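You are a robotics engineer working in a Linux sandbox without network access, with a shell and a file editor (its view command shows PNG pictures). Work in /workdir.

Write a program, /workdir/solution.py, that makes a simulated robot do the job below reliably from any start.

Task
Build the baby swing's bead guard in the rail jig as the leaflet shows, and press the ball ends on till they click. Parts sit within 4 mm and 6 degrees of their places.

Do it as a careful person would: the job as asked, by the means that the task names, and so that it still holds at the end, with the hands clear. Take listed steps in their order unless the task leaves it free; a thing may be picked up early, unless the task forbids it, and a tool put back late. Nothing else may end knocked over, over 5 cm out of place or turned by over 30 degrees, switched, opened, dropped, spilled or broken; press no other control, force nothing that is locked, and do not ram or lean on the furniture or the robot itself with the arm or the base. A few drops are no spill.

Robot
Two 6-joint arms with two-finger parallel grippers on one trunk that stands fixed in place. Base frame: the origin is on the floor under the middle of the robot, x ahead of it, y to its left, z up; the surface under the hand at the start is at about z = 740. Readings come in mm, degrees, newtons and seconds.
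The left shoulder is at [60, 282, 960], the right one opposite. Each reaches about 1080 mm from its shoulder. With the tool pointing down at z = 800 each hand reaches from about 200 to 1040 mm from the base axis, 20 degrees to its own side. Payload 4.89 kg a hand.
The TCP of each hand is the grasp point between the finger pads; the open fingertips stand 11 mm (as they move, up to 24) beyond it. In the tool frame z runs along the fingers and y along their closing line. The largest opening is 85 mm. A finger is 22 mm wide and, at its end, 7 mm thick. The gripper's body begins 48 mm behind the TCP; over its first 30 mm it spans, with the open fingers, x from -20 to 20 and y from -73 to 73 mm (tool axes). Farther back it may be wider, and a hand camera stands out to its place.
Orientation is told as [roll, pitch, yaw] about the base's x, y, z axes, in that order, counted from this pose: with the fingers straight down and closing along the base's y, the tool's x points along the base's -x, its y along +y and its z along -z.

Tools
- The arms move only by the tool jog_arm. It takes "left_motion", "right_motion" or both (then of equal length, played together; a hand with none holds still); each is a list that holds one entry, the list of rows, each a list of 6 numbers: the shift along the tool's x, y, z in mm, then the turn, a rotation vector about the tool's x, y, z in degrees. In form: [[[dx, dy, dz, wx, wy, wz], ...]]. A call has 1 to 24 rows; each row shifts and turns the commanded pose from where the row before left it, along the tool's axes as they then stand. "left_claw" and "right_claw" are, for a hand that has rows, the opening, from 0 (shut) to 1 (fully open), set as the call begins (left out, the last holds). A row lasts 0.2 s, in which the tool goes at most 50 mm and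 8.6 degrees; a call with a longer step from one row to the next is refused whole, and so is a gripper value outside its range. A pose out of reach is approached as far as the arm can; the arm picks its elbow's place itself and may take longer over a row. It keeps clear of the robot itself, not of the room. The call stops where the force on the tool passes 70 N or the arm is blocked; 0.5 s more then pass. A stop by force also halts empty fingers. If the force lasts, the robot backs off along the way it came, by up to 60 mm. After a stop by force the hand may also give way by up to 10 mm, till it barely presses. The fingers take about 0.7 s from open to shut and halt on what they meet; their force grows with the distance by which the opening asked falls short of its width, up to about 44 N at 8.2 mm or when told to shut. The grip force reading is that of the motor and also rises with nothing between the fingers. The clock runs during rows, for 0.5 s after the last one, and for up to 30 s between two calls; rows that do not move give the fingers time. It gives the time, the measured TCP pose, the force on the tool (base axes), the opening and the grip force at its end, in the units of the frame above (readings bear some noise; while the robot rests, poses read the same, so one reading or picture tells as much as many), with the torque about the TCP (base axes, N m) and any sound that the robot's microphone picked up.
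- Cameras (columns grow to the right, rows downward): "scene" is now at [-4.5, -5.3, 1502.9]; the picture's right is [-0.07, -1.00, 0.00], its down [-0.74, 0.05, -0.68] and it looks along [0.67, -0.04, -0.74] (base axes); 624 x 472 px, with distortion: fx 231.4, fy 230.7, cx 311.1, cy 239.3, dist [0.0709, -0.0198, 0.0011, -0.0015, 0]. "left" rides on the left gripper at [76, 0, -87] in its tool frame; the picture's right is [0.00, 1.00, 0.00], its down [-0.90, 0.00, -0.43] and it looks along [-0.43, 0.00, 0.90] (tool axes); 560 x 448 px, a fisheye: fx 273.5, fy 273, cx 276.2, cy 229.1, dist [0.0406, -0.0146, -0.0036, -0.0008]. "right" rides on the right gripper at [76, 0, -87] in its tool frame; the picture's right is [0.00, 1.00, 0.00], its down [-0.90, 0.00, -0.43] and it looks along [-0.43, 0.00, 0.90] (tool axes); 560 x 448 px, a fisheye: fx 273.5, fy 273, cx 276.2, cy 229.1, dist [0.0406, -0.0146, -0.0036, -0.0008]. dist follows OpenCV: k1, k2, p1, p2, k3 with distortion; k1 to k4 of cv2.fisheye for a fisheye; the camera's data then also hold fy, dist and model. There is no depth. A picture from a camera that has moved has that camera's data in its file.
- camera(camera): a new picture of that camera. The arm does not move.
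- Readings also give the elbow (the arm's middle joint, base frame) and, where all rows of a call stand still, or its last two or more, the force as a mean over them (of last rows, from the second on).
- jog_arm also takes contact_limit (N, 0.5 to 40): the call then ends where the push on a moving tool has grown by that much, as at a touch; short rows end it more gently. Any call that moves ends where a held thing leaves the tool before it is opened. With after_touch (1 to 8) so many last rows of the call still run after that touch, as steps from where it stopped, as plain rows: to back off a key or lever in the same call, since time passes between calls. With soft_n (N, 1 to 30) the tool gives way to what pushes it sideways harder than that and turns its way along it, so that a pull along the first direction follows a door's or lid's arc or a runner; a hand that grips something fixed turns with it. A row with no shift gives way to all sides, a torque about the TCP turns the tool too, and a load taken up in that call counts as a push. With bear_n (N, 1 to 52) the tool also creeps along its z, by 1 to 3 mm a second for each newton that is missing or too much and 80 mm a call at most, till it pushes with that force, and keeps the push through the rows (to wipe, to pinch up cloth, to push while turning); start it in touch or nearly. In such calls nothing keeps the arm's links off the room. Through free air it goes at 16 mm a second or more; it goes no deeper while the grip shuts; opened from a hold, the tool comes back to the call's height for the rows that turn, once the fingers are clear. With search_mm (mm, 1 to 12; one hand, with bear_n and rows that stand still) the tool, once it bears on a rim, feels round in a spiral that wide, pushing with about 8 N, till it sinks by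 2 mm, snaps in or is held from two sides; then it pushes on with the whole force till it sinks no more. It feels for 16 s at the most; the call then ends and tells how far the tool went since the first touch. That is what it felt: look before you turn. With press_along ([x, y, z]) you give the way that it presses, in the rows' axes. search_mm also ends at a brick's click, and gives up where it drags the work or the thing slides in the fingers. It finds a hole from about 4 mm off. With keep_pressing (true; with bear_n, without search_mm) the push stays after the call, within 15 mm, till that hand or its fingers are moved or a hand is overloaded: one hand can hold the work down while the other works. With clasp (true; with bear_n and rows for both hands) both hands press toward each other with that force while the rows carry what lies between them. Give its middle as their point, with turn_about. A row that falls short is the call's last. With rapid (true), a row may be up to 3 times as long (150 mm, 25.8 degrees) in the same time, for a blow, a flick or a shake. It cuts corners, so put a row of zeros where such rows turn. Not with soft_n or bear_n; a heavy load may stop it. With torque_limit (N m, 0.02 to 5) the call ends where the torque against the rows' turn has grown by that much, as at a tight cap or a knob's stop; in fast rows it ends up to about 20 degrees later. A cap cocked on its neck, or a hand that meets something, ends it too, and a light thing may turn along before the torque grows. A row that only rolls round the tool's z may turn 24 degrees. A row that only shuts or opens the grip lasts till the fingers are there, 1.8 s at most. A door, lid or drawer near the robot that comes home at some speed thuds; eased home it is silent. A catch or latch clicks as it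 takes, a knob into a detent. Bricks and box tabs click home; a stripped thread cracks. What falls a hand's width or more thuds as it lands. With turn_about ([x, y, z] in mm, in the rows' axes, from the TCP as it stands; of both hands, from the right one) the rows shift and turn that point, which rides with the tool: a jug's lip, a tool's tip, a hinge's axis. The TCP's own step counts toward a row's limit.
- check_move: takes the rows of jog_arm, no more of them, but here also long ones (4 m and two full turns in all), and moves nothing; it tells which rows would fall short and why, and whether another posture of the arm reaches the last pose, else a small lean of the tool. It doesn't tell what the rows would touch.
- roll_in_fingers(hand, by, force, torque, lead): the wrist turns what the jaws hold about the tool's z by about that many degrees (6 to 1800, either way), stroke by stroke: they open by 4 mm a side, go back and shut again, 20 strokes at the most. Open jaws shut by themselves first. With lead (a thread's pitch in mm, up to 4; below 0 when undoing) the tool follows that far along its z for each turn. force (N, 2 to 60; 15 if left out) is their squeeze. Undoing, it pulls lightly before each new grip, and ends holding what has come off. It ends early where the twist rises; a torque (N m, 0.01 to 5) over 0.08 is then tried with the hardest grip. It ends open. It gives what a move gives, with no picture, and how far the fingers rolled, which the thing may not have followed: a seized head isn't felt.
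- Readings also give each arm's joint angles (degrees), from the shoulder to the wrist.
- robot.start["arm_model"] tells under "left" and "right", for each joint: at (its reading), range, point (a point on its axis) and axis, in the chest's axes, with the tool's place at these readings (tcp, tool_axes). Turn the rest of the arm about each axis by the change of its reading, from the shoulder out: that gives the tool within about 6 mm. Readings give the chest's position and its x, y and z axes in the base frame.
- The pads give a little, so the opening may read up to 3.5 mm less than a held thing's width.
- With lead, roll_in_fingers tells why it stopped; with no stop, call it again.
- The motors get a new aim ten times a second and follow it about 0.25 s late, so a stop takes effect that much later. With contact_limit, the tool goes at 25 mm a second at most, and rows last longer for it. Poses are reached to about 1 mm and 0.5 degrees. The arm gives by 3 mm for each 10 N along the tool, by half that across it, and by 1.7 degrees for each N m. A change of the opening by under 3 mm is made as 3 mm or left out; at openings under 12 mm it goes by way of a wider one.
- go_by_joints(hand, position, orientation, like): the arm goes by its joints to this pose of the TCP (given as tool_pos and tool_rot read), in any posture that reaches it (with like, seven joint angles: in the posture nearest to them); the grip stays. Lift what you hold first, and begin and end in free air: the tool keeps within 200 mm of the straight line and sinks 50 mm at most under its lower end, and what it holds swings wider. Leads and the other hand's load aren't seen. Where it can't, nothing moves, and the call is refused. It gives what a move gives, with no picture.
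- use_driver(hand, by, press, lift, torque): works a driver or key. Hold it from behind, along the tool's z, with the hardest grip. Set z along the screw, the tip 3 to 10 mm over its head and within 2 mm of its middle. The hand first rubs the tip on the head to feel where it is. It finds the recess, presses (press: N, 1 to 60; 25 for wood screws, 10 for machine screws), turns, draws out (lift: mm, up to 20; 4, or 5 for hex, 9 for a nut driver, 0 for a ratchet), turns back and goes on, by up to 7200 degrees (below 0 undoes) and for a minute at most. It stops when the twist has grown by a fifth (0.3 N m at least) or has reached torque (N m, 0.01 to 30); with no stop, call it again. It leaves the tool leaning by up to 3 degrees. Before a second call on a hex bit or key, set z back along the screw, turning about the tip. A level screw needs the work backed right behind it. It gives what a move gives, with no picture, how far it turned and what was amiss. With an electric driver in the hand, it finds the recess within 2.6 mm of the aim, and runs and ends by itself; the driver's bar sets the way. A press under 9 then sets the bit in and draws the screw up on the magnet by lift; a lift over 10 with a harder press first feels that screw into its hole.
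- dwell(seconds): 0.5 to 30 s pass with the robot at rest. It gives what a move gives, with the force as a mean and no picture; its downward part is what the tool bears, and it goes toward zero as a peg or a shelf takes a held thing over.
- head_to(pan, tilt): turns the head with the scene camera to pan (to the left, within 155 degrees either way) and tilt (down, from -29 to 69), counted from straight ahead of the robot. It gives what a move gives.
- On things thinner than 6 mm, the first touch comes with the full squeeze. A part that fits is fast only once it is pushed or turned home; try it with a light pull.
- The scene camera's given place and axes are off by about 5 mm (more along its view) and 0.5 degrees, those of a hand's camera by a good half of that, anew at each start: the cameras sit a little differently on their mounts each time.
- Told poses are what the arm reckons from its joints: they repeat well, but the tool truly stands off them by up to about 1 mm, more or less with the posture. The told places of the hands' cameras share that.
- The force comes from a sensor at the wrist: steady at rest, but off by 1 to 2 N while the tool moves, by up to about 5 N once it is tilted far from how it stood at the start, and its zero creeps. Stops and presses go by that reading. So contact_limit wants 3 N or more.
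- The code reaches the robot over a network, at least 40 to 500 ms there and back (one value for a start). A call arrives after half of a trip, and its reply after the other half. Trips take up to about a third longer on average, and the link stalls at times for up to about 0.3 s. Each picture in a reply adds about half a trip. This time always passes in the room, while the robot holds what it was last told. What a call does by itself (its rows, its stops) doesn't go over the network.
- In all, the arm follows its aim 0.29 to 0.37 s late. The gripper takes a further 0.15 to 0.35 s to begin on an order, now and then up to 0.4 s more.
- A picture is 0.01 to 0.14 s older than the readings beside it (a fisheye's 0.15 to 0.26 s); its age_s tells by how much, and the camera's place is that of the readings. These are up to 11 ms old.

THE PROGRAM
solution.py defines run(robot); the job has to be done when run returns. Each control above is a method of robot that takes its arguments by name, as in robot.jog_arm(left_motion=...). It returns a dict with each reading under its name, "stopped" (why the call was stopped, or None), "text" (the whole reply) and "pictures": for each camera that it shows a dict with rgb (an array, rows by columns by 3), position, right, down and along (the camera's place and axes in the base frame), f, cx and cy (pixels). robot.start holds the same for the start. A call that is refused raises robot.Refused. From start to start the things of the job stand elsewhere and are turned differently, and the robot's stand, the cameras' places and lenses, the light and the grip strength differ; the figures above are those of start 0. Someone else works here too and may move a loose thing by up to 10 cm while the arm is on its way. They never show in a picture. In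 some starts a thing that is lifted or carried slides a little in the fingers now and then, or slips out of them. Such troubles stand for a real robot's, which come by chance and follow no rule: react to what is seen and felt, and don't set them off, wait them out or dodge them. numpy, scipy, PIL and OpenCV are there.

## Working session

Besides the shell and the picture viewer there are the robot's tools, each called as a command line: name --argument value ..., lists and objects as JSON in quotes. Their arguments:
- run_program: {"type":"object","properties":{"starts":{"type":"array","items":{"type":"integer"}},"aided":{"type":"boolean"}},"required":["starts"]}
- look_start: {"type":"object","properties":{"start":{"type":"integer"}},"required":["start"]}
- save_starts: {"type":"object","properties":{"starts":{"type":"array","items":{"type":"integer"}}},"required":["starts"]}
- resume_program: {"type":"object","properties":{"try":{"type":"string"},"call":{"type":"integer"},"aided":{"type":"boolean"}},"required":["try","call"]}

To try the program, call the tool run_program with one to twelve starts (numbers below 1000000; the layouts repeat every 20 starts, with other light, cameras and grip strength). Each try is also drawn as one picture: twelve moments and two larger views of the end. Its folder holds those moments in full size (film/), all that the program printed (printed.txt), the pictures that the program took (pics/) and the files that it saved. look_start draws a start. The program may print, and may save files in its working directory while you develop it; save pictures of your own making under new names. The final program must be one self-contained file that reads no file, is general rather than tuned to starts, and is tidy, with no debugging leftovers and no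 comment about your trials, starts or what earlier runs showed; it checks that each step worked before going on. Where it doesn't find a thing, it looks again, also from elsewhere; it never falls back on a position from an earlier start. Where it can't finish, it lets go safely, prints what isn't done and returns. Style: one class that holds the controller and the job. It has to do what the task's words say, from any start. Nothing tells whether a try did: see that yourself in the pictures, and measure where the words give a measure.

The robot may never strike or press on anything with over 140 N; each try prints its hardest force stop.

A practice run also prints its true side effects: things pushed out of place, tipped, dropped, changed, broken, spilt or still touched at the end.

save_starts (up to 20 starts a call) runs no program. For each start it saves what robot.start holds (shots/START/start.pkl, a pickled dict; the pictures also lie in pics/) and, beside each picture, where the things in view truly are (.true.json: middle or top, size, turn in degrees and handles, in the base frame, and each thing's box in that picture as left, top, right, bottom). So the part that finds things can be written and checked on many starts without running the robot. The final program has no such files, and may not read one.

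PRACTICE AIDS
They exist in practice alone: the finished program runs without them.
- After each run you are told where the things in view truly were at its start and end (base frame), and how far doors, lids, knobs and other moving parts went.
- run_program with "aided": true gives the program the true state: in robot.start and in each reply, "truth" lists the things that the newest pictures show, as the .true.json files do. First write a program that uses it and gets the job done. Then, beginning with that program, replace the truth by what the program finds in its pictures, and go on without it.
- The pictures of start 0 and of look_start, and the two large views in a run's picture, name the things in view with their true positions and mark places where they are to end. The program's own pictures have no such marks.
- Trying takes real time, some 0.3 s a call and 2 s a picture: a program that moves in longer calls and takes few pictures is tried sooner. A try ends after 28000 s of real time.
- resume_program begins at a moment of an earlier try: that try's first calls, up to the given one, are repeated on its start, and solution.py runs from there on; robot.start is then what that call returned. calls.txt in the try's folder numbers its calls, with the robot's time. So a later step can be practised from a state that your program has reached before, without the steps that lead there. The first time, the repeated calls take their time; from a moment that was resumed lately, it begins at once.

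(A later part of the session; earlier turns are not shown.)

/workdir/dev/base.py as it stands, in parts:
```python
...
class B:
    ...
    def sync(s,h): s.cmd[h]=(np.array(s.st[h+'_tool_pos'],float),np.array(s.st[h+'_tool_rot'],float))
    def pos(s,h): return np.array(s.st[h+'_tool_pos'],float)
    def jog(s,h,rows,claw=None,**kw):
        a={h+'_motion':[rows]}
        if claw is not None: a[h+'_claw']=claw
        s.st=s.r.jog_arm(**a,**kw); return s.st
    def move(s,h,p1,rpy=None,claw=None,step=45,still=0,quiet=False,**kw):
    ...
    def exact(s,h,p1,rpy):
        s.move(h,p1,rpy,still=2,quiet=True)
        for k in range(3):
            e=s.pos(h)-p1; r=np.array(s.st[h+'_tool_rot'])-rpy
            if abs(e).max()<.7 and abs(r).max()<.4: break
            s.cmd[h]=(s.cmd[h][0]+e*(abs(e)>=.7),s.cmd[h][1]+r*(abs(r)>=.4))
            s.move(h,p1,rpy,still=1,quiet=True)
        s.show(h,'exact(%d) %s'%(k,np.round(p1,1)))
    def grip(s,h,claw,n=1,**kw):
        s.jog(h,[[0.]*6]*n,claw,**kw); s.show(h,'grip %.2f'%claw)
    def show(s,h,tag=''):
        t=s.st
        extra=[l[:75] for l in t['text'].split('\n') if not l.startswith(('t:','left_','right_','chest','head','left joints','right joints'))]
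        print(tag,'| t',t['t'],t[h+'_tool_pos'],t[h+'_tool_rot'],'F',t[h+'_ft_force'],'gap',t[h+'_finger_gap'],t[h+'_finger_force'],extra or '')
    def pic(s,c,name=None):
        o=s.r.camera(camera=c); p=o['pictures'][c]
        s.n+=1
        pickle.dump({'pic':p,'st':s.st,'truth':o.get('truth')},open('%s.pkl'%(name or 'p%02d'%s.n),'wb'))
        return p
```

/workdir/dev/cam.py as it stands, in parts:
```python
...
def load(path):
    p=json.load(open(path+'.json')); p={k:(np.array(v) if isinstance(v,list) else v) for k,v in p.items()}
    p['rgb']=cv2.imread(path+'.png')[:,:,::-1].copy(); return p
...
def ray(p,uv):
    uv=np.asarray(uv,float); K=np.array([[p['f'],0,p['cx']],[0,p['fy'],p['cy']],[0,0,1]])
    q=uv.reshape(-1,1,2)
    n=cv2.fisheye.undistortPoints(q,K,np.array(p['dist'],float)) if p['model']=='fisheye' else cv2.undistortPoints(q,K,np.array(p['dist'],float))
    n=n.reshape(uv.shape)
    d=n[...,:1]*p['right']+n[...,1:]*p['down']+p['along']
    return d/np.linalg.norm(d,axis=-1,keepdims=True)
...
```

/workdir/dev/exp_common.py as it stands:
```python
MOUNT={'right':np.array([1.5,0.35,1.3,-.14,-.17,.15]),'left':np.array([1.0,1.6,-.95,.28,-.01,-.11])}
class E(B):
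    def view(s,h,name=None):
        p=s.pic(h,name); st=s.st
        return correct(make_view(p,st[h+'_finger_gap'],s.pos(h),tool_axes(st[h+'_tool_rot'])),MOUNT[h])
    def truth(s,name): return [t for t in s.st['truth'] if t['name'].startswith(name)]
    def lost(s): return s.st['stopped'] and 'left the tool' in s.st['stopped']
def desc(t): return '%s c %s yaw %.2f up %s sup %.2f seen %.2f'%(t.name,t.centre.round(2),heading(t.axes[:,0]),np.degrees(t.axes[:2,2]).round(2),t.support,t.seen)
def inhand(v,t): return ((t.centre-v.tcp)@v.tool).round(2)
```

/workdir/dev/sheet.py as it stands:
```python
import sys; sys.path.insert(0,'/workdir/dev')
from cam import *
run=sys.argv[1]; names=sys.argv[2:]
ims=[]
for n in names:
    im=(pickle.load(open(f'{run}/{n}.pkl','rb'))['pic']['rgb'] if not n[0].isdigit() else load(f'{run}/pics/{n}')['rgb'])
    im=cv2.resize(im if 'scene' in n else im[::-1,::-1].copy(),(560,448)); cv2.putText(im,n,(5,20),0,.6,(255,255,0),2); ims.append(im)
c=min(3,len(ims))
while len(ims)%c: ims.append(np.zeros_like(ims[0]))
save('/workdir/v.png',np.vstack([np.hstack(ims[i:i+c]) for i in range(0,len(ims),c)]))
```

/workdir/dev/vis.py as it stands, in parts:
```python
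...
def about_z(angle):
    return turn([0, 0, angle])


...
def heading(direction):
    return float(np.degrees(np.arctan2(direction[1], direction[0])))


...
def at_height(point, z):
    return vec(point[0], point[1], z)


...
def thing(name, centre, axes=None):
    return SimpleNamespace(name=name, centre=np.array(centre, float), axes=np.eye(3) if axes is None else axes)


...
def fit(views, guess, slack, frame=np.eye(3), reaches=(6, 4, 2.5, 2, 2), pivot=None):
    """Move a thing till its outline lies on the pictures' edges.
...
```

```bash
cd /workdir; cut -c1-200 $(ls -d runs/*|tail -1)/printed.txt | grep -v "^exact" | head -70
```

```text
--- 0 right green 2 (0, 0)
green c [ 660.6 -176.4  748. ] yaw 0.00 up [0. 0.] sup 0.93 seen 1.00
grip 0.00 | t 124.2 [660.3, -176.1, 766.5] [0.1, 0.2, 0.2] F [-0.8, -0.3, 0.8] gap 38.4 43.8 
green c [ 660.28 -175.81  748.  ] yaw 0.00 up [0. 0.] sup 0.85 seen 0.66 [-0.05  0.26 18.5 ]
green c [ 750.86 -100.39  940.28] yaw 0.00 up [0. 0.] sup 0.99 seen 0.68 [-1.13  0.44 19.72]
spindle c [749.27 -99.48 830.5 ] yaw 0.00 up [-0.39  0.21] sup 0.79 seen 1.00 [748.8 -99.2 904. ]
move [ 749.8 -100.7  862. ] | t 133.0 [749.0, -100.8, 861.8] [0.1, 0.2, 0.2] F [-0.2, 0.0, 0.3] gap 38.4 44.2 
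grip 0.60 | t 134.7 [749.0, -100.7, 861.9] [0.1, 0.2, 0.2] F [-0.2, 0.1, 0.5] gap 51.2 0.1 
[('gree', [749.0, -100.0, 786.0], 0)]
--- 1 right blue 1 (1.5, 0)
blue c [611.98  14.92 753.  ] yaw 0.00 up [0. 0.] sup 0.96 seen 1.00
grip 0.00 | t 144.1 [611.2, 14.4, 767.0] [0.1, 0.1, 0.2] F [-0.6, 0.2, 0.4] gap 28.5 44.0 
blue c [611.33  14.63 753.  ] yaw 0.00 up [0. 0.] sup 0.84 seen 0.60 [-0.15  0.21 14.  ]
blue c [750.18 -21.52 945.83] yaw 0.00 up [0. 0.] sup 0.91 seen 0.61 [-0.6   0.35 14.07]
spindle c [749.08 -19.64 830.5 ] yaw 0.00 up [-0.44  0.13] sup 0.86 seen 1.00 [748.5 -19.5 904. ]
move [751.2 -20.6 862. ] | t 154.2 [750.9, -20.0, 861.8] [0.1, 0.1, 0.2] F [-0.9, -0.5, 0.8] gap 28.5 43.5 
grip 0.48 | t 155.9 [750.9, -20.1, 861.8] [0.1, 0.1, 0.2] F [-0.7, -0.4, 0.7] gap 41.3 0.0 
[('dark', [749.0, -20.0, 765.0], 0), ('blue', [748.0, -20.0, 791.0], 0), ('guar', [748.0, -20.0, 830.0], 1)]
--- 2 left green 0 (0, 1.5)
green c [475.47 209.15 748.  ] yaw 0.00 up [0. 0.] sup 0.90 seen 1.00
grip 0.00 | t 169.3 [475.1, 209.3, 766.9] [0.0, -0.1, 0.0] F [0.6, -0.4, 1.0] gap 38.7 43.7 
green c [475.19 209.52 748.  ] yaw 0.00 up [0. 0.] sup 0.78 seen 0.70 [-0.06  0.22 18.9 ]
green c [750.71  60.1  939.07] yaw 0.00 up [0. 0.] sup 0.94 seen 0.72 [-1.17  0.3  20.63]
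spindle c [751.65  60.15 830.48] yaw -0.00 up [1.21 0.21] sup 0.77 seen 1.00 [753.2  60.4 904. ]
move [749.7  60.9 862. ] | t 179.9 [750.2, 60.9, 862.0] [0.0, -0.1, 0.0] F [0.4, -0.5, 1.0] gap 38.7 43.7 
grip 0.60 | t 181.6 [750.0, 61.2, 861.2] [0.0, -0.1, 0.0] F [0.4, -0.3, 1.0] gap 50.9 0.0 
[('gree', [749.0, 61.0, 786.0], 0), ('guar', [749.0, 60.0, 830.0], 0)]
--- 3 left plain 2 (-2.5, 0)
plain c [592.85  86.   753.  ] yaw 0.00 up [0. 0.] sup 0.83 seen 1.00
grip 0.00 | t 190.6 [592.9, 86.4, 766.3] [0.0, -0.1, 0.0] F [0.6, -0.6, 0.9] gap 28.8 43.5 
plain c [592.66  86.7  753.  ] yaw 0.00 up [0. 0.] sup 0.86 seen 0.62 [ 0.27  0.3  13.3 ]
plain c [ 749.98 -100.12  945.7 ] yaw 0.00 up [0. 0.] sup 0.57 seen 0.62 [ 0.34  0.51 13.8 ]
spindle c [749.03 -99.79 830.5 ] yaw 0.00 up [-0.46  0.23] sup 0.81 seen 1.00 [748.4 -99.5 904. ]
move [ 747.5 -100.7  862. ] | t 202.4 [747.8, -100.7, 861.1] [0.0, -0.1, 0.0] F [0.1, 0.1, 0.7] gap 28.8 43.7 
grip 0.48 | t 204.0 [747.8, -100.8, 861.3] [0.0, -0.1, 0.0] F [0.1, -0.1, 0.9] gap 41.3 0.1 
[('gree', [749.0, -100.0, 786.0], 0), ('plai', [749.0, -99.0, 807.0], 0)]
--- 4 left yellow 1 (0, 0)
yellow c [607.56 173.72 748.  ] yaw 0.00 up [0. 0.] sup 0.94 seen 1.00
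grip 0.00 | t 215.3 [607.9, 173.6, 767.7] [0.0, -0.1, 0.0] F [0.1, -0.7, 1.0] gap 38.7 43.1 
yellow c [607.1  174.04 748.  ] yaw 0.00 up [0. 0.] sup 0.78 seen 0.70 [ 0.84  0.44 19.7 ]
yellow c [750.23 -20.19 939.31] yaw 0.00 up [0. 0.] sup 0.92 seen 0.71 [1.000e-02 1.400e-01 2.089e+01]
spindle c [751.13 -20.59 830.49] yaw 0.00 up [ 0.85 -0.12] sup 0.71 seen 1.00 [752.2 -20.7 904. ]
move [750.6 -20.8 862. ] | t 224.7 [751.1, -20.4, 862.5] [-0.1, -0.1, 0.0] F [0.3, -0.4, 0.7] gap 38.7 43.3 
grip 0.60 | t 226.4 [751.0, -20.4, 862.5] [-0.1, -0.1, 0.0] F [0.3, -0.6, 1.0] gap 51.2 0.0 
[('dark', [749.0, -20.0, 765.0], 0), ('yell', [749.0, -19.0, 812.0], 0), ('blue', [749.0, -20.0, 791.0], 0), ('guar', [749.0, -19.0, 830.0], 0)]
--- 5 left plain 0 (0, -2.5)
plain c [753.16 257.81 753.  ] yaw 0.00 up [0. 0.] sup 0.77 seen 1.00
grip 0.00 | t 236.3 [753.2, 258.2, 767.3] [0.0, -0.1, 0.0] F [0.2, -0.3, 1.1] gap 27.5 43.4 
plain c [752.78 258.47 753.  ] yaw 0.00 up [0. 0.] sup 0.89 seen 0.58 [ 0.44  0.27 14.3 ]
plain c [748.45  59.35 946.75] yaw 0.00 up [0. 0.] sup 0.49 seen 0.57 [ 0.97  0.47 13.55]
spindle c [748.86  59.99 830.5 ] yaw 0.00 up [-0.58  0.15] sup 0.86 seen 1.00 [748.1  60.2 904. ]
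move [750.2  56.9 862. ] | t 245.5 [749.8, 57.3, 862.5] [0.0, -0.1, 0.0] F [0.4, -0.3, 0.7] gap 27.5 44.1 
grip 0.48 | t 247.2 [749.7, 56.4, 862.5] [-0.1, -0.1, 0.0] F [0.4, -0.2, 1.0] gap 41.3 0.0 
[('gree', [749.0, 60.0, 786.0], 0), ('plai', [749.0, 60.0, 807.0], 0), ('guar', [749.0, 60.0, 830.0], 0)]
--- 6 left red 2 (0, 0)
red c [689.19 200.45 753.  ] yaw 2.65 up [0. 0.] sup 0.95 seen 1.00
grip 0.00 | t 256.0 [688.4, 200.7, 767.2] [0.2, 0.2, 2.8] F [0.2, -0.5, 0.5] gap 25.9 43.9 
red c [689.02 200.69 753.  ] yaw 2.85 up [0. 0.] sup 1.00 seen 0.43 [-0.67 -0.09 14.2 ]
red c [ 750.32 -100.92  945.52] yaw 0.00 up [0. 0.] sup 0.80 seen 0.42 [-0.07  0.08 14.18]
spindle c [749.21 -99.53 830.49] yaw 0.00 up [-0.59  0.34] sup 0.62 seen 1.00 [748.5 -99.1 904. ]
move [ 749.1 -100.3  862. ] | t 265.9 [748.9, -100.5, 862.0] [0.0, -0.2, 0.2] F [0.4, -0.5, 0.7] gap 25.9 43.2 
grip 0.45 | t 267.6 [748.9, -100.5, 862.1] [0.0, -0.2, -0.3] F [0.2, -0.2, 0.8] gap 38.1 0.0 
[('gree', [749.0, -100.0, 786.0], 0), ('plai', [749.0, -99.0, 807.0], 0), ('red ', [749.0, -99.0, 833.0], 0)]
--- 7 left plain 1 (0, 0)
plain c [780.06 208.11 753.  ] yaw 0.00 up [0. 0.] sup 0.77 seen 1.00
grip 0.00 | t 277.6 [779.9, 207.3, 766.9] [0.0, 0.3, -0.3] F [0.2, -0.3, 0.8] gap 28.8 44.0 
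plain c [780.04 207.77 753.  ] yaw 0.00 up [0. 0.] sup 0.85 seen 0.64 [-0.21  0.47 13.9 ]
plain c [748.68 -21.01 947.98] yaw 0.00 up [0. 0.] sup 0.49 seen 0.63 [ 1.16  0.18 12.13]
spindle c [748.87 -19.36 830.5 ] yaw 0.00 up [-0.44  0.31] sup 0.56 seen 1.00 [748.3 -19.  904. ]
move [749.7 -20.9 862. ] | t 286.9 [750.0, -21.1, 861.7] [0.0, 0.3, -0.3] F [-0.1, -0.4, 0.5] gap 28.8 44.4 
```

```bash
cd /workdir; cat > dev/leaf.py <<'EOF'
import sys; sys.path.insert(0,'/workdir/dev')
from cam import *; from truth import truth
P={i:load('/workdir/runs/003_start0/pics/%03d_right'%i) for i in (6,8,10,13)}
def uv(i,x,y):
    ox,oy={6:(0,0),8:(952,0),10:(0,762),13:(952,762)}[i]
    return np.array([559-((x-ox+.5)/1.7-.5),447-((y-oy+.5)/1.7-.5)])
def tri(*obs):
    A=0;b=0
    for i,x,y in obs:
        d=ray(P[i],uv(i,x,y)); M=np.eye(3)-np.outer(d,d); A=A+M; b=b+M@P[i]['position']
    return np.linalg.solve(A,b).round(0)
print('BL',tri((6,298,627),(8,1098,597),(10,269,1305),(13,1061,1277)))
print('BR',tri((6,836,597),(8,1645,620),(10,872,1272),(13,1679,1297)))
print('TL',tri((8,1123,238),(10,309,883)))
print('TR',tri((6,811,240),(13,1631,885)))
EOF
python3 dev/leaf.py
cat dev/vis.py dev/base.py dev/exp_common.py > solution.py; cat >> solution.py <<'EOF'
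def run(robot):
    b=E(robot); h='right'
    S=[np.array([749.8,59.6,904]),np.array([749.8,-20.4,904]),np.array([749.8,-100.4,904])]
    for i,(p,yaw) in enumerate([((750,-20,945),0),((826,-20,950),0),((750,-20,945),90),((750,-20,945),-90),((750,56,950),90)]):
        b.move(h,p,(0,0,yaw),claw=1,still=2,quiet=True); b.pic(h,'tips%d'%i)
    print(b.truth('guard'))
    rail=thing('pale rail',[861,-54.5,750],about_z(92.3))
    b.move(h,at_height(rail.centre,965),(0,0,92.3),claw=.5,quiet=True)
    b.move(h,at_height(rail.centre,850),still=2,quiet=True)
    v=b.view(h,'rail_above'); rail=fit([v],rail,[10,10,0,0,0,5],reaches=(15,10,6,4,2,2)); print(desc(rail))
    b.exact(h,at_height(rail.centre,800),(0,0,heading(rail.axes[:,0])))
    b.move(h,at_height(rail.centre,767),step=20)
    b.grip(h,0)
    v=b.view(h,'rail_grip'); r=fit([v],rail,[10,10,0,0,0,5]); print(desc(r),inhand(v,r))
    b.move(h,at_height(rail.centre,960),step=30)
    if b.lost(): return
    b.exact(h,at_height(S[1],945),(0,0,90))
    if b.lost(): return
    v=b.view(h,'rail_held'); r=fit([v],thing('pale rail',v.tcp-[0,0,17],about_z(90)),[3,1,3,1,3,1],frame=v.tool); print(desc(r),inhand(v,r))
    b.exact(h,at_height(S[1],936),(0,0,90))
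    b.move(h,at_height(S[1],896),contact_limit=6,step=3)
    b.pic(h,'rail_low')
    if b.pos(h)[2]>903:
        b.jog(h,[[0]*6]*2,bear_n=8,search_mm=3); b.show(h,'search'); b.sync(h)
        b.pic(h,'rail_low2')
    if b.pos(h)[2]>903: return
    b.grip(h,.5,2)
    b.move(h,at_height(S[1],960),quiet=True)
    print(b.truth('pale'),b.truth('guard'))
    b.move(h,at_height(S[1],960),(0,0,0),quiet=True,still=2); b.pic(h,'rail_done')
EOF
```

```text
BL [920. 189. 743.]
BR [ 920. -230.  743.]
TL [1077.  192. 1005.]
TR [1071. -231. 1004.]
```

resume_program --try "runs/008_start0" --call 192 --aided true

```text
start 0: the program crashed; ended at 289 s after 1 calls; force stops 0; side effects: guard bead is still touched; picture: runs/009_start0/film.png
truly, at the start (base frame, mm): dark bottom rail middle [673.0, 24.0, 753.0], turned -93.0 degrees; green disc bead middle [661.0, -177.0, 748.0], turned 57.0 degrees; blue barrel bead middle [637.0, -304.0, 753.0], turned -110.0 degrees; green disc bead middle [476.0, 209.0, 748.0], turned 24.0 degrees; plain barrel bead middle [753.0, 257.0, 753.0], turned 1.0 degrees; yellow disc bead middle [607.0, 173.0, 748.0], turned 5.0 degrees; plain barrel bead middle [593.0, 86.0, 753.0], turned 28.0 degrees; red cube bead middle [854.0, 127.0, 753.0], turned 47.0 degrees; plain barrel bead middle [780.0, 208.0, 753.0], turned 65.0 degrees; red cube bead middle [883.0, 245.0, 753.0], turned 68.0 degrees; blue barrel bead middle [612.0, 15.0, 753.0], turned -100.0 degrees; red cube bead middle [689.0, 200.0, 753.0], turned 93.0 degrees; blue barrel bead middle [552.0, -268.0, 753.0], turned 64.0 degrees; pale top rail middle [861.0, -54.0, 750.0], turned -88.0 degrees; guard spindle middle [700.0, -259.0, 821.0], turned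 -99.0 degrees; guard spindle middle [745.0, -266.0, 821.0], turned -99.0 degrees
truly, at the end (base frame, mm): dark bottom rail middle [749.0, -20.0, 765.0], turned -90.0 degrees; green disc bead middle [749.0, -100.0, 786.0], turned 55.0 degrees; blue barrel bead middle [637.0, -304.0, 753.0], turned -110.0 degrees; green disc bead middle [749.0, 60.0, 786.0], turned 25.0 degrees; plain barrel bead middle [749.0, 60.0, 807.0], turned 3.0 degrees; yellow disc bead middle [750.0, -20.0, 812.0], turned 15.0 degrees; plain barrel bead middle [749.0, -99.0, 807.0], turned 37.0 degrees; red cube bead middle [854.0, 127.0, 753.0], turned 47.0 degrees; plain barrel bead middle [751.0, -20.0, 847.0], turned 65.0 degrees; red cube bead middle [883.0, 245.0, 753.0], turned 68.0 degrees; blue barrel bead middle [749.0, -20.0, 791.0], turned -102.0 degrees; red cube bead middle [749.0, -100.0, 833.0], turned 90.0 degrees; blue barrel bead middle [552.0, -268.0, 753.0], turned 64.0 degrees; pale top rail middle [861.0, -54.0, 750.0], turned -88.0 degrees; guard spindle middle [749.0, 60.0, 830.0], turned -98.0 degrees; guard spindle middle [751.0, -20.0, 831.0], turned -80.0 degrees
Traceback (most recent call last):
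  File "solution.py", line 323, in run
    b.move(h,p,(0,0,yaw),claw=1,still=2,quiet=True); b.pic(h,'tips%d'%i)
    ~~~~~~^^^^^^^^^^^^^^^^^^^^^^^^^^^^^^^^^^^^^^^^^
  File "solution.py", line 290, in move
    if not kw and np.linalg.norm(s.pos(h)-p1)>8: raise RuntimeError('not there '+s.st['text'])
                                                 ^^^^^^^^^^^^^^^^^^^^^^^^^^^^^^^^^^^^^^^^^^^^^
RuntimeError: not there t: 289.4
left_tool_pos: [751.1, -19.4, 861.5]
left_tool_rot: [0.1, -0.2, 0.2]
left_ft_force: [1.1, -0.1, -0.3]
left_moment: [0.05, 0.15, 0.0]
left_finger_gap: 28.8
left_finger_force: 44.2
left_joint angles: [23.2, 51.9, 0.0, 55.7, 107.7, 90.2, 23.3]
left_elbow: [364.2, 282.0, 1222.1]
right_tool_pos: [691.7, -145.8, 974.8]
right_tool_rot: [-0.2, 0.5, -0.3]
right_ft_force: [-0.4, 1.5, 0.1]
right_moment: [-0.18, -0.09, 0.0]
right_finger_gap: 85.1
right_finger_force: 0.0
right_joint angles: [12.1, 28.3, 0.0, 79.0, 106.8, 90.0, 12.4]
right_elbow: [256.0, -370.8, 1333.9]
right hand out of reach, approached as far as the arm can: row 10 (row 10: the arm would meet the other arm; short by 40.0 mm and 0.0 degrees)
right joints allow a turn about the tool's z of: [160.0, -180.0]
chest position: [0.6, 1.5, 959.9]
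chest axes: [[1.0, 0.0005, -0.0007], [-0.0005, 1.0, -0.0013], [0.0007, 0.0013, 1.0]]
head pan, tilt: [-3.7, 47.5]
stops so far: 1
stopped in row 10 (left hand): the arm was blocked (arm near the other arm); the commanded pose is now the measured one
```

```bash
cd /workdir; R=$(ls -d runs/*|tail -1); python3 dev/sheet.py $R tips0 tips1 tips2 rail_above rail_held rail_done
```

```text
Traceback (most recent call last):
  File "/workdir/dev/sheet.py", line 6, in <module>
    im=(pickle.load(open(f'{run}/{n}.pkl','rb'))['pic']['rgb'] if not n[0].isdigit() else load(f'{run}/pics/{n}')['rgb'])
                    ~~~~^^^^^^^^^^^^^^^^^^^^^^^
FileNotFoundError: [Errno 2] No such file or directory: 'runs/009_start0/tips0.pkl'
```

View /workdir/v.png

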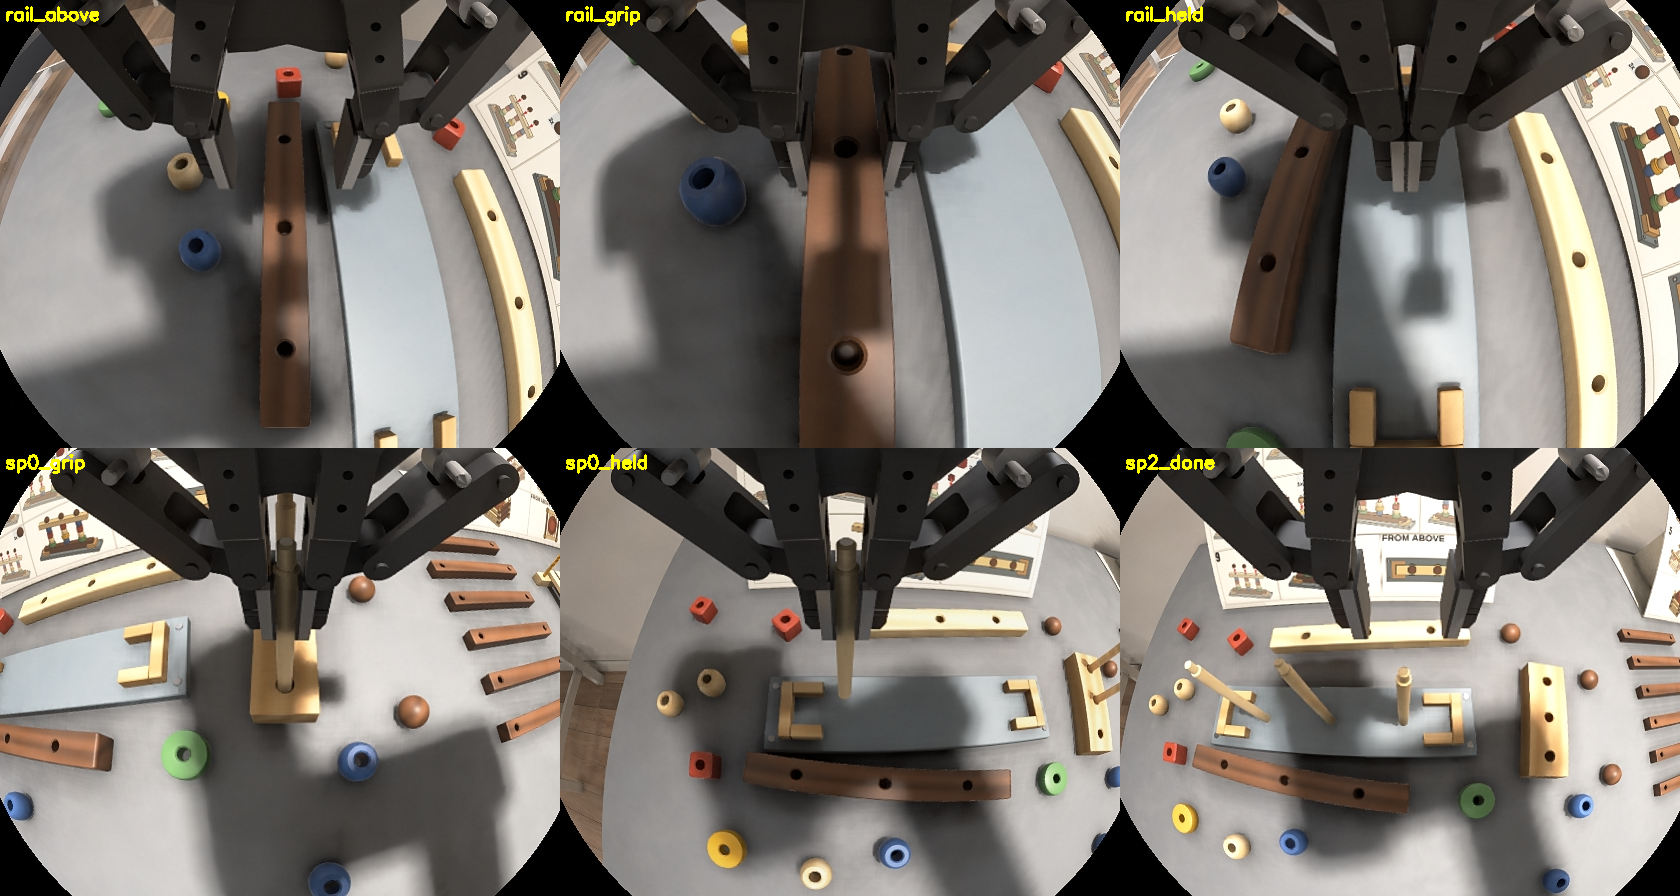

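resume_program --try "runs/008_start0" --call 260 --aided true

```text
start 0: the program ran to its end; ended at 426 s after 30 calls; force stops 0; side effects: none; picture: runs/010_start0/film.png
truly, at the start (base frame, mm): dark bottom rail middle [673.0, 24.0, 753.0], turned -93.0 degrees; green disc bead middle [661.0, -177.0, 748.0], turned 57.0 degrees; blue barrel bead middle [637.0, -304.0, 753.0], turned -110.0 degrees; green disc bead middle [476.0, 209.0, 748.0], turned 24.0 degrees; plain barrel bead middle [753.0, 257.0, 753.0], turned 1.0 degrees; yellow disc bead middle [607.0, 173.0, 748.0], turned 5.0 degrees; plain barrel bead middle [593.0, 86.0, 753.0], turned 28.0 degrees; red cube bead middle [854.0, 127.0, 753.0], turned 47.0 degrees; plain barrel bead middle [780.0, 208.0, 753.0], turned 65.0 degrees; red cube bead middle [883.0, 245.0, 753.0], turned 68.0 degrees; blue barrel bead middle [612.0, 15.0, 753.0], turned -100.0 degrees; red cube bead middle [689.0, 200.0, 753.0], turned 93.0 degrees; blue barrel bead middle [552.0, -268.0, 753.0], turned 64.0 degrees; pale top rail middle [861.0, -54.0, 750.0], turned -88.0 degrees; guard spindle middle [700.0, -259.0, 821.0], turned -99.0 degrees; guard spindle middle [745.0, -266.0, 821.0], turned -99.0 degrees
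truly, at the end (base frame, mm): dark bottom rail middle [749.0, -20.0, 765.0], turned -90.0 degrees; green disc bead middle [749.0, -100.0, 786.0], turned 55.0 degrees; blue barrel bead middle [751.0, 60.0, 859.0], turned -110.0 degrees; green disc bead middle [749.0, 60.0, 786.0], turned 25.0 degrees; plain barrel bead middle [749.0, 60.0, 807.0], turned 3.0 degrees; yellow disc bead middle [749.0, -20.0, 812.0], turned 15.0 degrees; plain barrel bead middle [749.0, -99.0, 807.0], turned 37.0 degrees; red cube bead middle [749.0, 60.0, 833.0], turned 104.0 degrees; plain barrel bead middle [749.0, -20.0, 833.0], turned 63.0 degrees; red cube bead middle [750.0, -20.0, 859.0], turned 90.0 degrees; blue barrel bead middle [749.0, -20.0, 791.0], turned -102.0 degrees; red cube bead middle [749.0, -100.0, 833.0], turned 90.0 degrees; blue barrel bead middle [750.0, -100.0, 859.0], turned 64.0 degrees; pale top rail middle [750.0, -20.0, 882.0], turned -90.0 degrees; guard spindle middle [750.0, 60.0, 830.0], turned -99.0 degrees; guard spindle middle [749.0, -20.0, 830.0], turned -80.0 degrees
[{'name': 'guard spindle', 'centre': [750.0, 60.0, 830.0], 'size': [10.0, 10.0, 147.0], 'yaw': -99.0, 'tilt': 1, 'foot_top_z': [757.0, 904.0]}, {'name': 'guard spindle', 'centre': [749.0, -20.0, 830.0], 'size': [10.0, 10.0, 147.0], 'yaw': -80.0, 'tilt': 0, 'foot_top_z': [757.0, 904.0]}]
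pale rail c [861.33 -53.88 750.  ] yaw 92.26 up [0. 0.] sup 0.97 seen 1.00
exact(0) [861.3 -53.9 800. ] | t 406.5 [861.3, -54.1, 799.9] [0.0, 0.0, 92.2] F [-0.5, -0.2, 0.9] gap 42.4 0.1 
move [861.3 -53.9 767. ] | t 407.6 [861.3, -54.2, 767.5] [0.1, 0.0, 92.2] F [-0.6, 0.4, 0.5] gap 42.4 0.1 
grip 0.00 | t 409.5 [861.2, -54.3, 767.3] [0.1, 0.0, 92.2] F [-0.8, 0.0, 0.0] gap 30.1 43.6 
pale rail c [861.83 -53.78 750.  ] yaw 92.21 up [0. 0.] sup 0.98 seen 0.48 [-0.5  -0.68 17.3 ]
move [861.3 -53.9 960. ] | t 411.7 [860.9, -54.1, 959.5] [0.1, 0.0, 92.2] F [-0.8, -0.2, -1.0] gap 30.1 43.7 
exact(1) [749.8 -20.4 945. ] | t 414.5 [749.9, -20.2, 944.8] [-0.1, 0.0, 90.1] F [-0.6, -0.1, -0.4] gap 30.1 43.4 
pale rail c [750.64 -20.19 926.87] yaw 90.16 up [0.08 0.04] sup 0.99 seen 0.49 [-1.000e-02 -7.100e-01  1.793e+01]
exact(0) [749.8 -20.4 936. ] | t 416.0 [750.1, -20.3, 936.5] [-0.1, 0.0, 90.1] F [-0.4, -0.5, -0.4] gap 30.1 43.7 
move [749.8 -20.4 896. ] | t 419.8 [749.9, -20.1, 899.3] [0.0, 0.0, 90.1] F [-0.8, -0.1, 1.7] gap 30.1 43.1 ['stopped in row 14 (right hand): the force on the tool changed by as much as']
grip 0.50 | t 421.4 [749.9, -20.1, 899.3] [0.0, 0.0, 90.1] F [-0.6, 0.0, 1.2] gap 42.4 0.0 
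[{'name': 'pale top rail', 'centre': [750.0, -20.0, 882.0], 'size': [260.0, 30.0, 20.0], 'yaw': -90.0, 'tilt': 0, 'foot_top_z': [872.0, 892.0]}] [{'name': 'guard spindle', 'centre': [750.0, 60.0, 830.0], 'size': [10.0, 10.0, 147.0], 'yaw': -99.0, 'tilt': 1, 'foot_top_z': [757.0, 904.0]}, {'name': 'guard spindle', 'centre': [749.0, -20.0, 830.0], 'size': [10.0, 10.0, 147.0], 'yaw': -80.0, 'tilt': 0, 'foot_top_z': [757.0, 904.0]}]
```

```bash
cd /workdir; R=$(ls -d runs/*|tail -1); tail -1 $R/calls.txt; python3 dev/sheet.py $R tips0 tips1 tips2 rail_above rail_held rail_done
```

```text
290 426.2 s camera
```

View /workdir/v.png

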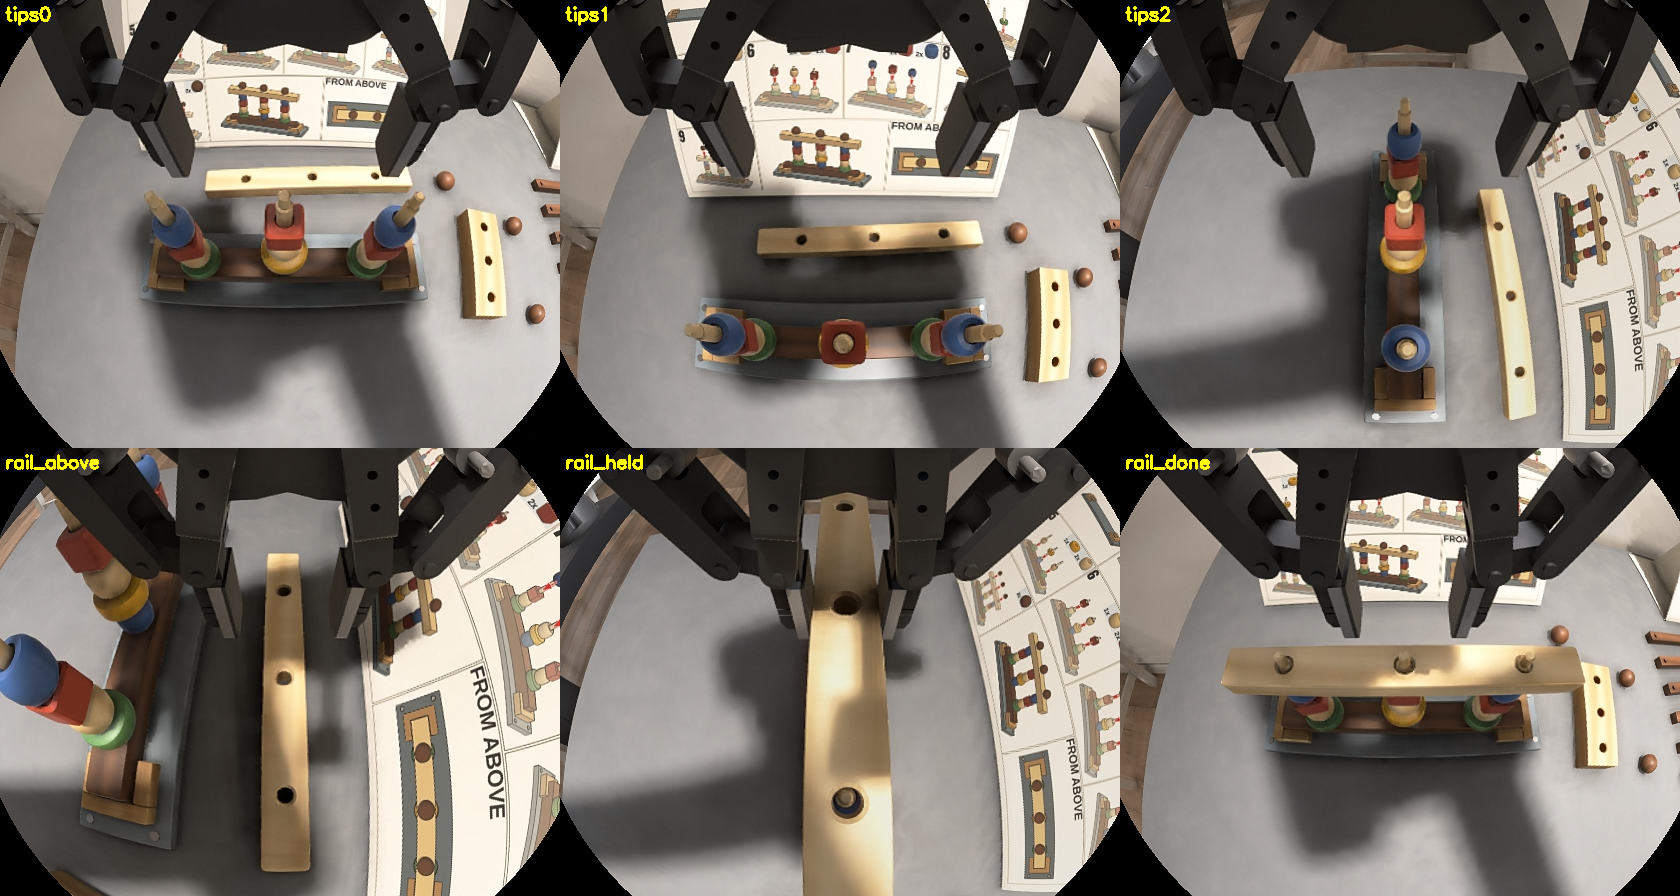

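```bash
cd /workdir; cat dev/vis.py dev/base.py dev/exp_common.py > solution.py; cat >> solution.py <<'EOF'
def run(robot):
    b=E(robot); h='right'
    S=[np.array([750.3,59.6,904]),np.array([750,-20.3,904]),np.array([750,-100.2,904])]
    for n,(xy,k,off) in enumerate([((666,-361),0,(0,0)),((795,-353),1,(1.2,0)),((848,-235),2,(0,1.5))]):
        print('--- ball',n)
        t=thing('ball',[*xy,751])
        b.move(h,[*xy,965],(0,0,0),claw=.5,quiet=True)
        b.move(h,[*xy,825],still=2,quiet=True)
        v=b.view(h,'b%d_above'%n); t=fit([v],t,[10,10,0,0,0,0],reaches=(14,10,6,4,2,2)); print(desc(t))
        b.move(h,[t.centre[0]+60,t.centre[1],825],still=2,quiet=True) if n<2 else b.move(h,[t.centre[0]-40,t.centre[1],825],still=2,quiet=True)
        v2=b.view(h,'b%d_above2'%n); t=fit([v,v2],t,[10,10,10,0,0,0],reaches=(6,4,2,2)); print(desc(t))
        b.exact(h,at_height(t.centre,800),(0,0,0))
        b.move(h,at_height(t.centre,767),step=20,quiet=True)
        b.grip(h,0)
        v=b.view(h,'b%d_grip'%n); t=fit([v],t,[3,3,0,0,0,0]); print(desc(t),inhand(v,t))
        c=inhand(v,t)
        b.move(h,at_height(t.centre,960),quiet=True)
        if b.lost(): print('LOST',b.st['text']); return
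        b.move(h,at_height(S[k],960),(0,0,0),still=2,quiet=True)
        if b.lost(): print('LOST',b.st['text']); return
        v=b.view(h,'b%d_held'%n); t=fit([v],thing('ball',v.tcp+v.tool@c),[3,1,3,0,0,0],frame=v.tool); print(desc(t),inhand(v,t))
        r=fit([v],thing('pale rail',[750,-20.3,882],about_z(90)),[2,2,0,0,0,1]); print(desc(r))
        P=S[k]-v.tool@c*[1,1,0]+[*off,0]
        b.exact(h,at_height(P,937),(0,0,0))
        for z in range(934,911,-1):
            b.move(h,at_height(P,z),still=2)
            if b.st[h+'_ft_force'][2]>30: break
        b.pic(h,'b%d_low'%n)
        b.move(h,at_height(P,b.pos(h)[2]),still=2)
        b.grip(h,.5,2)
        b.move(h,at_height(b.cmd[h][0],965),quiet=True,still=2)
        v=b.view(h,'b%d_done'%n); t=fit([v],thing('ball',S[k]),[1,1,5,0,0,0]); print(desc(t))
EOF
```

```text
(no output)
```

resume_program --try "runs/010_start0" --call 290 --aided true

```text
start 0: the program crashed; ended at 476 s after 37 calls; force stops 0; side effects: guard ball is still touched; picture: runs/011_start0/film.png
truly, at the start (base frame, mm): dark bottom rail middle [673.0, 24.0, 753.0], turned -93.0 degrees; green disc bead middle [661.0, -177.0, 748.0], turned 57.0 degrees; blue barrel bead middle [637.0, -304.0, 753.0], turned -110.0 degrees; green disc bead middle [476.0, 209.0, 748.0], turned 24.0 degrees; plain barrel bead middle [753.0, 257.0, 753.0], turned 1.0 degrees; yellow disc bead middle [607.0, 173.0, 748.0], turned 5.0 degrees; plain barrel bead middle [593.0, 86.0, 753.0], turned 28.0 degrees; red cube bead middle [854.0, 127.0, 753.0], turned 47.0 degrees; plain barrel bead middle [780.0, 208.0, 753.0], turned 65.0 degrees; red cube bead middle [883.0, 245.0, 753.0], turned 68.0 degrees; blue barrel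 bead middle [612.0, 15.0, 753.0], turned -100.0 degrees; red cube bead middle [689.0, 200.0, 753.0], turned 93.0 degrees; blue barrel bead middle [552.0, -268.0, 753.0], turned 64.0 degrees; pale top rail middle [861.0, -54.0, 750.0], turned -88.0 degrees; guard spindle middle [700.0, -259.0, 821.0], turned -99.0 degrees; guard spindle middle [745.0, -266.0, 821.0], turned -99.0 degrees
truly, at the end (base frame, mm): dark bottom rail middle [749.0, -20.0, 765.0], turned -90.0 degrees; green disc bead middle [749.0, -100.0, 786.0], turned 55.0 degrees; blue barrel bead middle [747.0, 60.0, 859.0], turned -109.0 degrees; green disc bead middle [749.0, 60.0, 786.0], turned 25.0 degrees; plain barrel bead middle [748.0, 61.0, 807.0], turned 3.0 degrees; yellow disc bead middle [749.0, -20.0, 812.0], turned 15.0 degrees; plain barrel bead middle [749.0, -99.0, 807.0], turned 37.0 degrees; red cube bead middle [748.0, 60.0, 833.0], turned 104.0 degrees; plain barrel bead middle [749.0, -20.0, 833.0], turned 63.0 degrees; red cube bead middle [749.0, -19.0, 859.0], turned 89.0 degrees; blue barrel bead middle [749.0, -20.0, 791.0], turned -102.0 degrees; red cube bead middle [749.0, -100.0, 833.0], turned 90.0 degrees; blue barrel bead middle [750.0, -100.0, 859.0], turned 64.0 degrees; pale top rail middle [748.0, -19.0, 882.0], turned -88.0 degrees; guard spindle middle [747.0, 60.0, 830.0], turned -100.0 degrees; guard spindle middle [749.0, -20.0, 830.0], turned -79.0 degrees
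 926.0] [0.4, 0.0, 0.1] F [-0.6, -0.3, 8.6] gap 27.5 44.0 
move [751.7  59.2 921. ] | t 465.8 [752.4, 59.5, 925.5] [0.4, -0.1, 0.1] F [-0.1, -0.1, 9.3] gap 27.5 43.9 
move [751.7  59.2 920. ] | t 467.1 [752.7, 59.7, 924.2] [0.4, -0.1, 0.1] F [-0.5, 0.3, 9.3] gap 27.5 43.8 
move [751.7  59.2 919. ] | t 468.4 [752.7, 59.7, 924.1] [0.3, -0.1, 0.1] F [-0.6, 0.2, 9.3] gap 27.5 43.7 
move [751.7  59.2 918. ] | t 469.7 [751.8, 59.9, 923.9] [0.4, -0.1, 0.1] F [0.0, 0.7, 10.7] gap 27.5 43.4 
move [751.7  59.2 917. ] | t 471.0 [752.5, 59.4, 921.2] [0.3, -0.1, 0.1] F [-0.5, -0.1, 8.9] gap 27.5 44.2 
move [751.7  59.2 916. ] | t 472.3 [752.8, 59.5, 921.1] [0.3, -0.1, 0.1] F [-0.4, -0.2, 9.7] gap 27.5 43.5 
move [751.7  59.2 915. ] | t 473.6 [752.3, 59.7, 921.1] [0.4, -0.2, 0.1] F [0.0, 0.3, 11.1] gap 27.5 43.9 
move [751.7  59.2 914. ] | t 474.9 [753.0, 59.9, 920.9] [0.4, -0.2, 0.1] F [-0.4, -0.1, 12.8] gap 27.5 43.9 
move [751.7  59.2 913. ] | t 476.2 [752.7, 60.0, 921.0] [0.4, -0.3, 0.1] F [0.0, -0.3, 14.8] gap 27.5 43.6 
Traceback (most recent call last):
  File "solution.py", line 344, in run
    b.move(h,at_height(P,z),still=2)
    ~~~~~~^^^^^^^^^^^^^^^^^^^^^^^^^^
  File "solution.py", line 290, in move
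    if not kw and np.linalg.norm(s.pos(h)-p1)>8: raise RuntimeError('not there '+s.st['text'])
                                                 ^^^^^^^^^^^^^^^^^^^^^^^^^^^^^^^^^^^^^^^^^^^^^
RuntimeError: not there t: 476.2
left_tool_pos: [550.2, 450.7, 1050.2]
left_tool_rot: [-0.1, 0.0, -0.2]
left_ft_force: [0.1, -0.2, -0.1]
left_mean force: [0.14, -0.37, 0.09]
left_moment: [0.04, 0.03, 0.01]
left_finger_gap: 38.1
left_finger_force: 0.0
left_joint angles: [-19.5, -1.1, 0.0, 104.7, 103.6, 89.9, -19.7]
left_elbow: [55.0, 410.9, 1385.0]
right_tool_pos: [752.7, 60.0, 921.0]
right_tool_rot: [0.4, -0.3, 0.1]
right_ft_force: [0.0, -0.3, 14.8]
right_mean force: [-0.02, -0.17, 14.71]
right_moment: [-0.04, -0.09, 0.01]
right_finger_gap: 27.5
right_finger_force: 43.6
right_joint angles: [25.5, 53.5, 0.0, 44.0, 97.9, 89.8, 25.4]
right_elbow: [365.1, -267.0, 1212.9]
right joints allow a turn about the tool's z of: [150.0, -200.0]
chest position: [-0.3, -0.1, 960.0]
chest axes: [[1.0, 0.0, 0.0003], [0.0, 1.0, 0.0], [-0.0003, 0.0, 1.0]]
head pan, tilt: [-3.8, 47.5]
```

```bash
cd /workdir; R=$(ls -d runs/*|tail -1); echo $R; sed 's/move \[[^|]*|//; s/gap/g/' $R/printed.txt | cut -c1-150 | head -64;  python3 dev/sheet.py $R b0_above b0_grip b0_held b0_low b1_done b2_done
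```

```text
runs/011_start0
--- ball 0
ball c [ 665.21 -360.98  751.  ] yaw 0.00 up [0. 0.] sup 0.48 seen 1.00
ball c [ 665.33 -360.93  753.82] yaw 0.00 up [0. 0.] sup 0.63 seen 1.00
exact(1) [ 665.3 -360.9  800. ] | t 436.6 [664.8, -361.3, 799.4] [0.3, 0.0, 0.1] F [-1.0, 0.5, 0.1] g 42.4 0.0 
grip 0.00 | t 439.8 [664.4, -360.9, 767.0] [0.3, 0.0, 0.1] F [-0.5, -0.6, 0.1] g 27.5 43.6 
ball c [ 662.99 -360.51  753.82] yaw 0.00 up [0. 0.] sup 0.50 seen 0.65 [ 1.4   0.33 13.18]
ball c [746.39  58.79 949.67] yaw 0.00 up [0. 0.] sup 0.85 seen 0.66 [ 2.91  0.04 10.33]
pale rail c [750.09 -21.03 882.  ] yaw 90.20 up [0. 0.] sup 0.91 seen 0.93
exact(1) [751.7  59.2 937. ] | t 447.5 [752.0, 59.0, 936.9] [0.3, 0.0, 0.1] F [-0.1, -0.1, 0.7] g 27.5 43.5 
 t 448.8 [752.3, 59.0, 933.9] [0.3, 0.0, 0.1] F [-0.2, 0.4, 0.4] g 27.5 44.0 
 t 450.1 [752.1, 59.3, 933.0] [0.3, 0.0, 0.1] F [0.1, 0.4, 0.7] g 27.5 43.3 
 t 451.4 [752.0, 59.1, 931.7] [0.3, 0.0, 0.1] F [0.1, 0.8, 0.6] g 27.5 43.1 
 t 452.7 [752.0, 59.2, 930.9] [0.3, 0.0, 0.1] F [0.0, 0.4, 0.6] g 27.5 43.9 
 t 454.0 [752.0, 59.2, 930.5] [0.3, 0.0, 0.1] F [-0.1, 0.5, 2.4] g 27.5 44.0 
 t 455.3 [752.0, 59.3, 930.4] [0.3, 0.0, 0.1] F [0.0, 0.7, 4.9] g 27.5 43.6 
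 t 456.6 [752.0, 59.5, 930.3] [0.3, -0.1, 0.1] F [-0.2, 0.5, 6.6] g 27.5 43.9 
 t 457.9 [752.2, 59.6, 930.2] [0.3, -0.1, 0.1] F [-0.2, 0.5, 8.3] g 27.5 44.1 
 t 459.2 [752.2, 59.7, 930.2] [0.3, -0.1, 0.1] F [-0.2, 0.6, 8.2] g 27.5 43.3 
 t 460.5 [752.4, 59.9, 930.1] [0.4, -0.1, 0.1] F [-0.3, 0.6, 10.2] g 27.5 43.8 
 t 461.8 [752.7, 60.0, 930.0] [0.4, -0.2, 0.1] F [-0.2, 0.6, 11.8] g 27.5 43.8 
 t 463.1 [752.1, 59.5, 926.8] [0.4, -0.1, 0.1] F [-0.1, -0.2, 8.5] g 27.5 44.3 
 t 464.4 [752.2, 59.9, 926.0] [0.4, 0.0, 0.1] F [-0.6, -0.3, 8.6] g 27.5 44.0 
 t 465.8 [752.4, 59.5, 925.5] [0.4, -0.1, 0.1] F [-0.1, -0.1, 9.3] g 27.5 43.9 
 t 467.1 [752.7, 59.7, 924.2] [0.4, -0.1, 0.1] F [-0.5, 0.3, 9.3] g 27.5 43.8 
 t 468.4 [752.7, 59.7, 924.1] [0.3, -0.1, 0.1] F [-0.6, 0.2, 9.3] g 27.5 43.7 
 t 469.7 [751.8, 59.9, 923.9] [0.4, -0.1, 0.1] F [0.0, 0.7, 10.7] g 27.5 43.4 
 t 471.0 [752.5, 59.4, 921.2] [0.3, -0.1, 0.1] F [-0.5, -0.1, 8.9] g 27.5 44.2 
 t 472.3 [752.8, 59.5, 921.1] [0.3, -0.1, 0.1] F [-0.4, -0.2, 9.7] g 27.5 43.5 
 t 473.6 [752.3, 59.7, 921.1] [0.4, -0.2, 0.1] F [0.0, 0.3, 11.1] g 27.5 43.9 
 t 474.9 [753.0, 59.9, 920.9] [0.4, -0.2, 0.1] F [-0.4, -0.1, 12.8] g 27.5 43.9 
 t 476.2 [752.7, 60.0, 921.0] [0.4, -0.3, 0.1] F [0.0, -0.3, 14.8] g 27.5 43.6 
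Traceback (most recent call last):
  File "solution.py", line 344, in run
    b.move(h,at_height(P,z),still=2)
    ~~~~~~^^^^^^^^^^^^^^^^^^^^^^^^^^
  File "solution.py", line 290, in move
    if not kw and np.linalg.norm(s.pos(h)-p1)>8: raise RuntimeError('not there '+s.st['text'])
                                                 ^^^^^^^^^^^^^^^^^^^^^^^^^^^^^^^^^^^^^^^^^^^^^
RuntimeError: not there t: 476.2
left_tool_pos: [550.2, 450.7, 1050.2]
left_tool_rot: [-0.1, 0.0, -0.2]
left_ft_force: [0.1, -0.2, -0.1]
left_mean force: [0.14, -0.37, 0.09]
left_moment: [0.04, 0.03, 0.01]
left_finger_g: 38.1
left_finger_force: 0.0
left_joint angles: [-19.5, -1.1, 0.0, 104.7, 103.6, 89.9, -19.7]
left_elbow: [55.0, 410.9, 1385.0]
right_tool_pos: [752.7, 60.0, 921.0]
right_tool_rot: [0.4, -0.3, 0.1]
right_ft_force: [0.0, -0.3, 14.8]
right_mean force: [-0.02, -0.17, 14.71]
right_moment: [-0.04, -0.09, 0.01]
right_finger_g: 27.5
right_finger_force: 43.6
right_joint angles: [25.5, 53.5, 0.0, 44.0, 97.9, 89.8, 25.4]
right_elbow: [365.1, -267.0, 1212.9]
right joints allow a turn about the tool's z of: [150.0, -200.0]
chest position: [-0.3, -0.1, 960.0]
chest axes: [[1.0, 0.0, 0.0003], [0.0, 1.0, 0.0], [-0.0003, 0.0, 1.0]]Traceback (most recent call last):
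  File "/workdir/dev/sheet.py", line 6, in <module>
    im=(pickle.load(open(f'{run}/{n}.pkl','rb'))['pic']['rgb'] if not n[0].isdigit() else load(f'{run}/pics/{n}')['rgb'])
                    ~~~~^^^^^^^^^^^^^^^^^^^^^^^
FileNotFoundError: [Errno 2] No such file or directory: 'runs/011_start0/b0_low.pkl'
```

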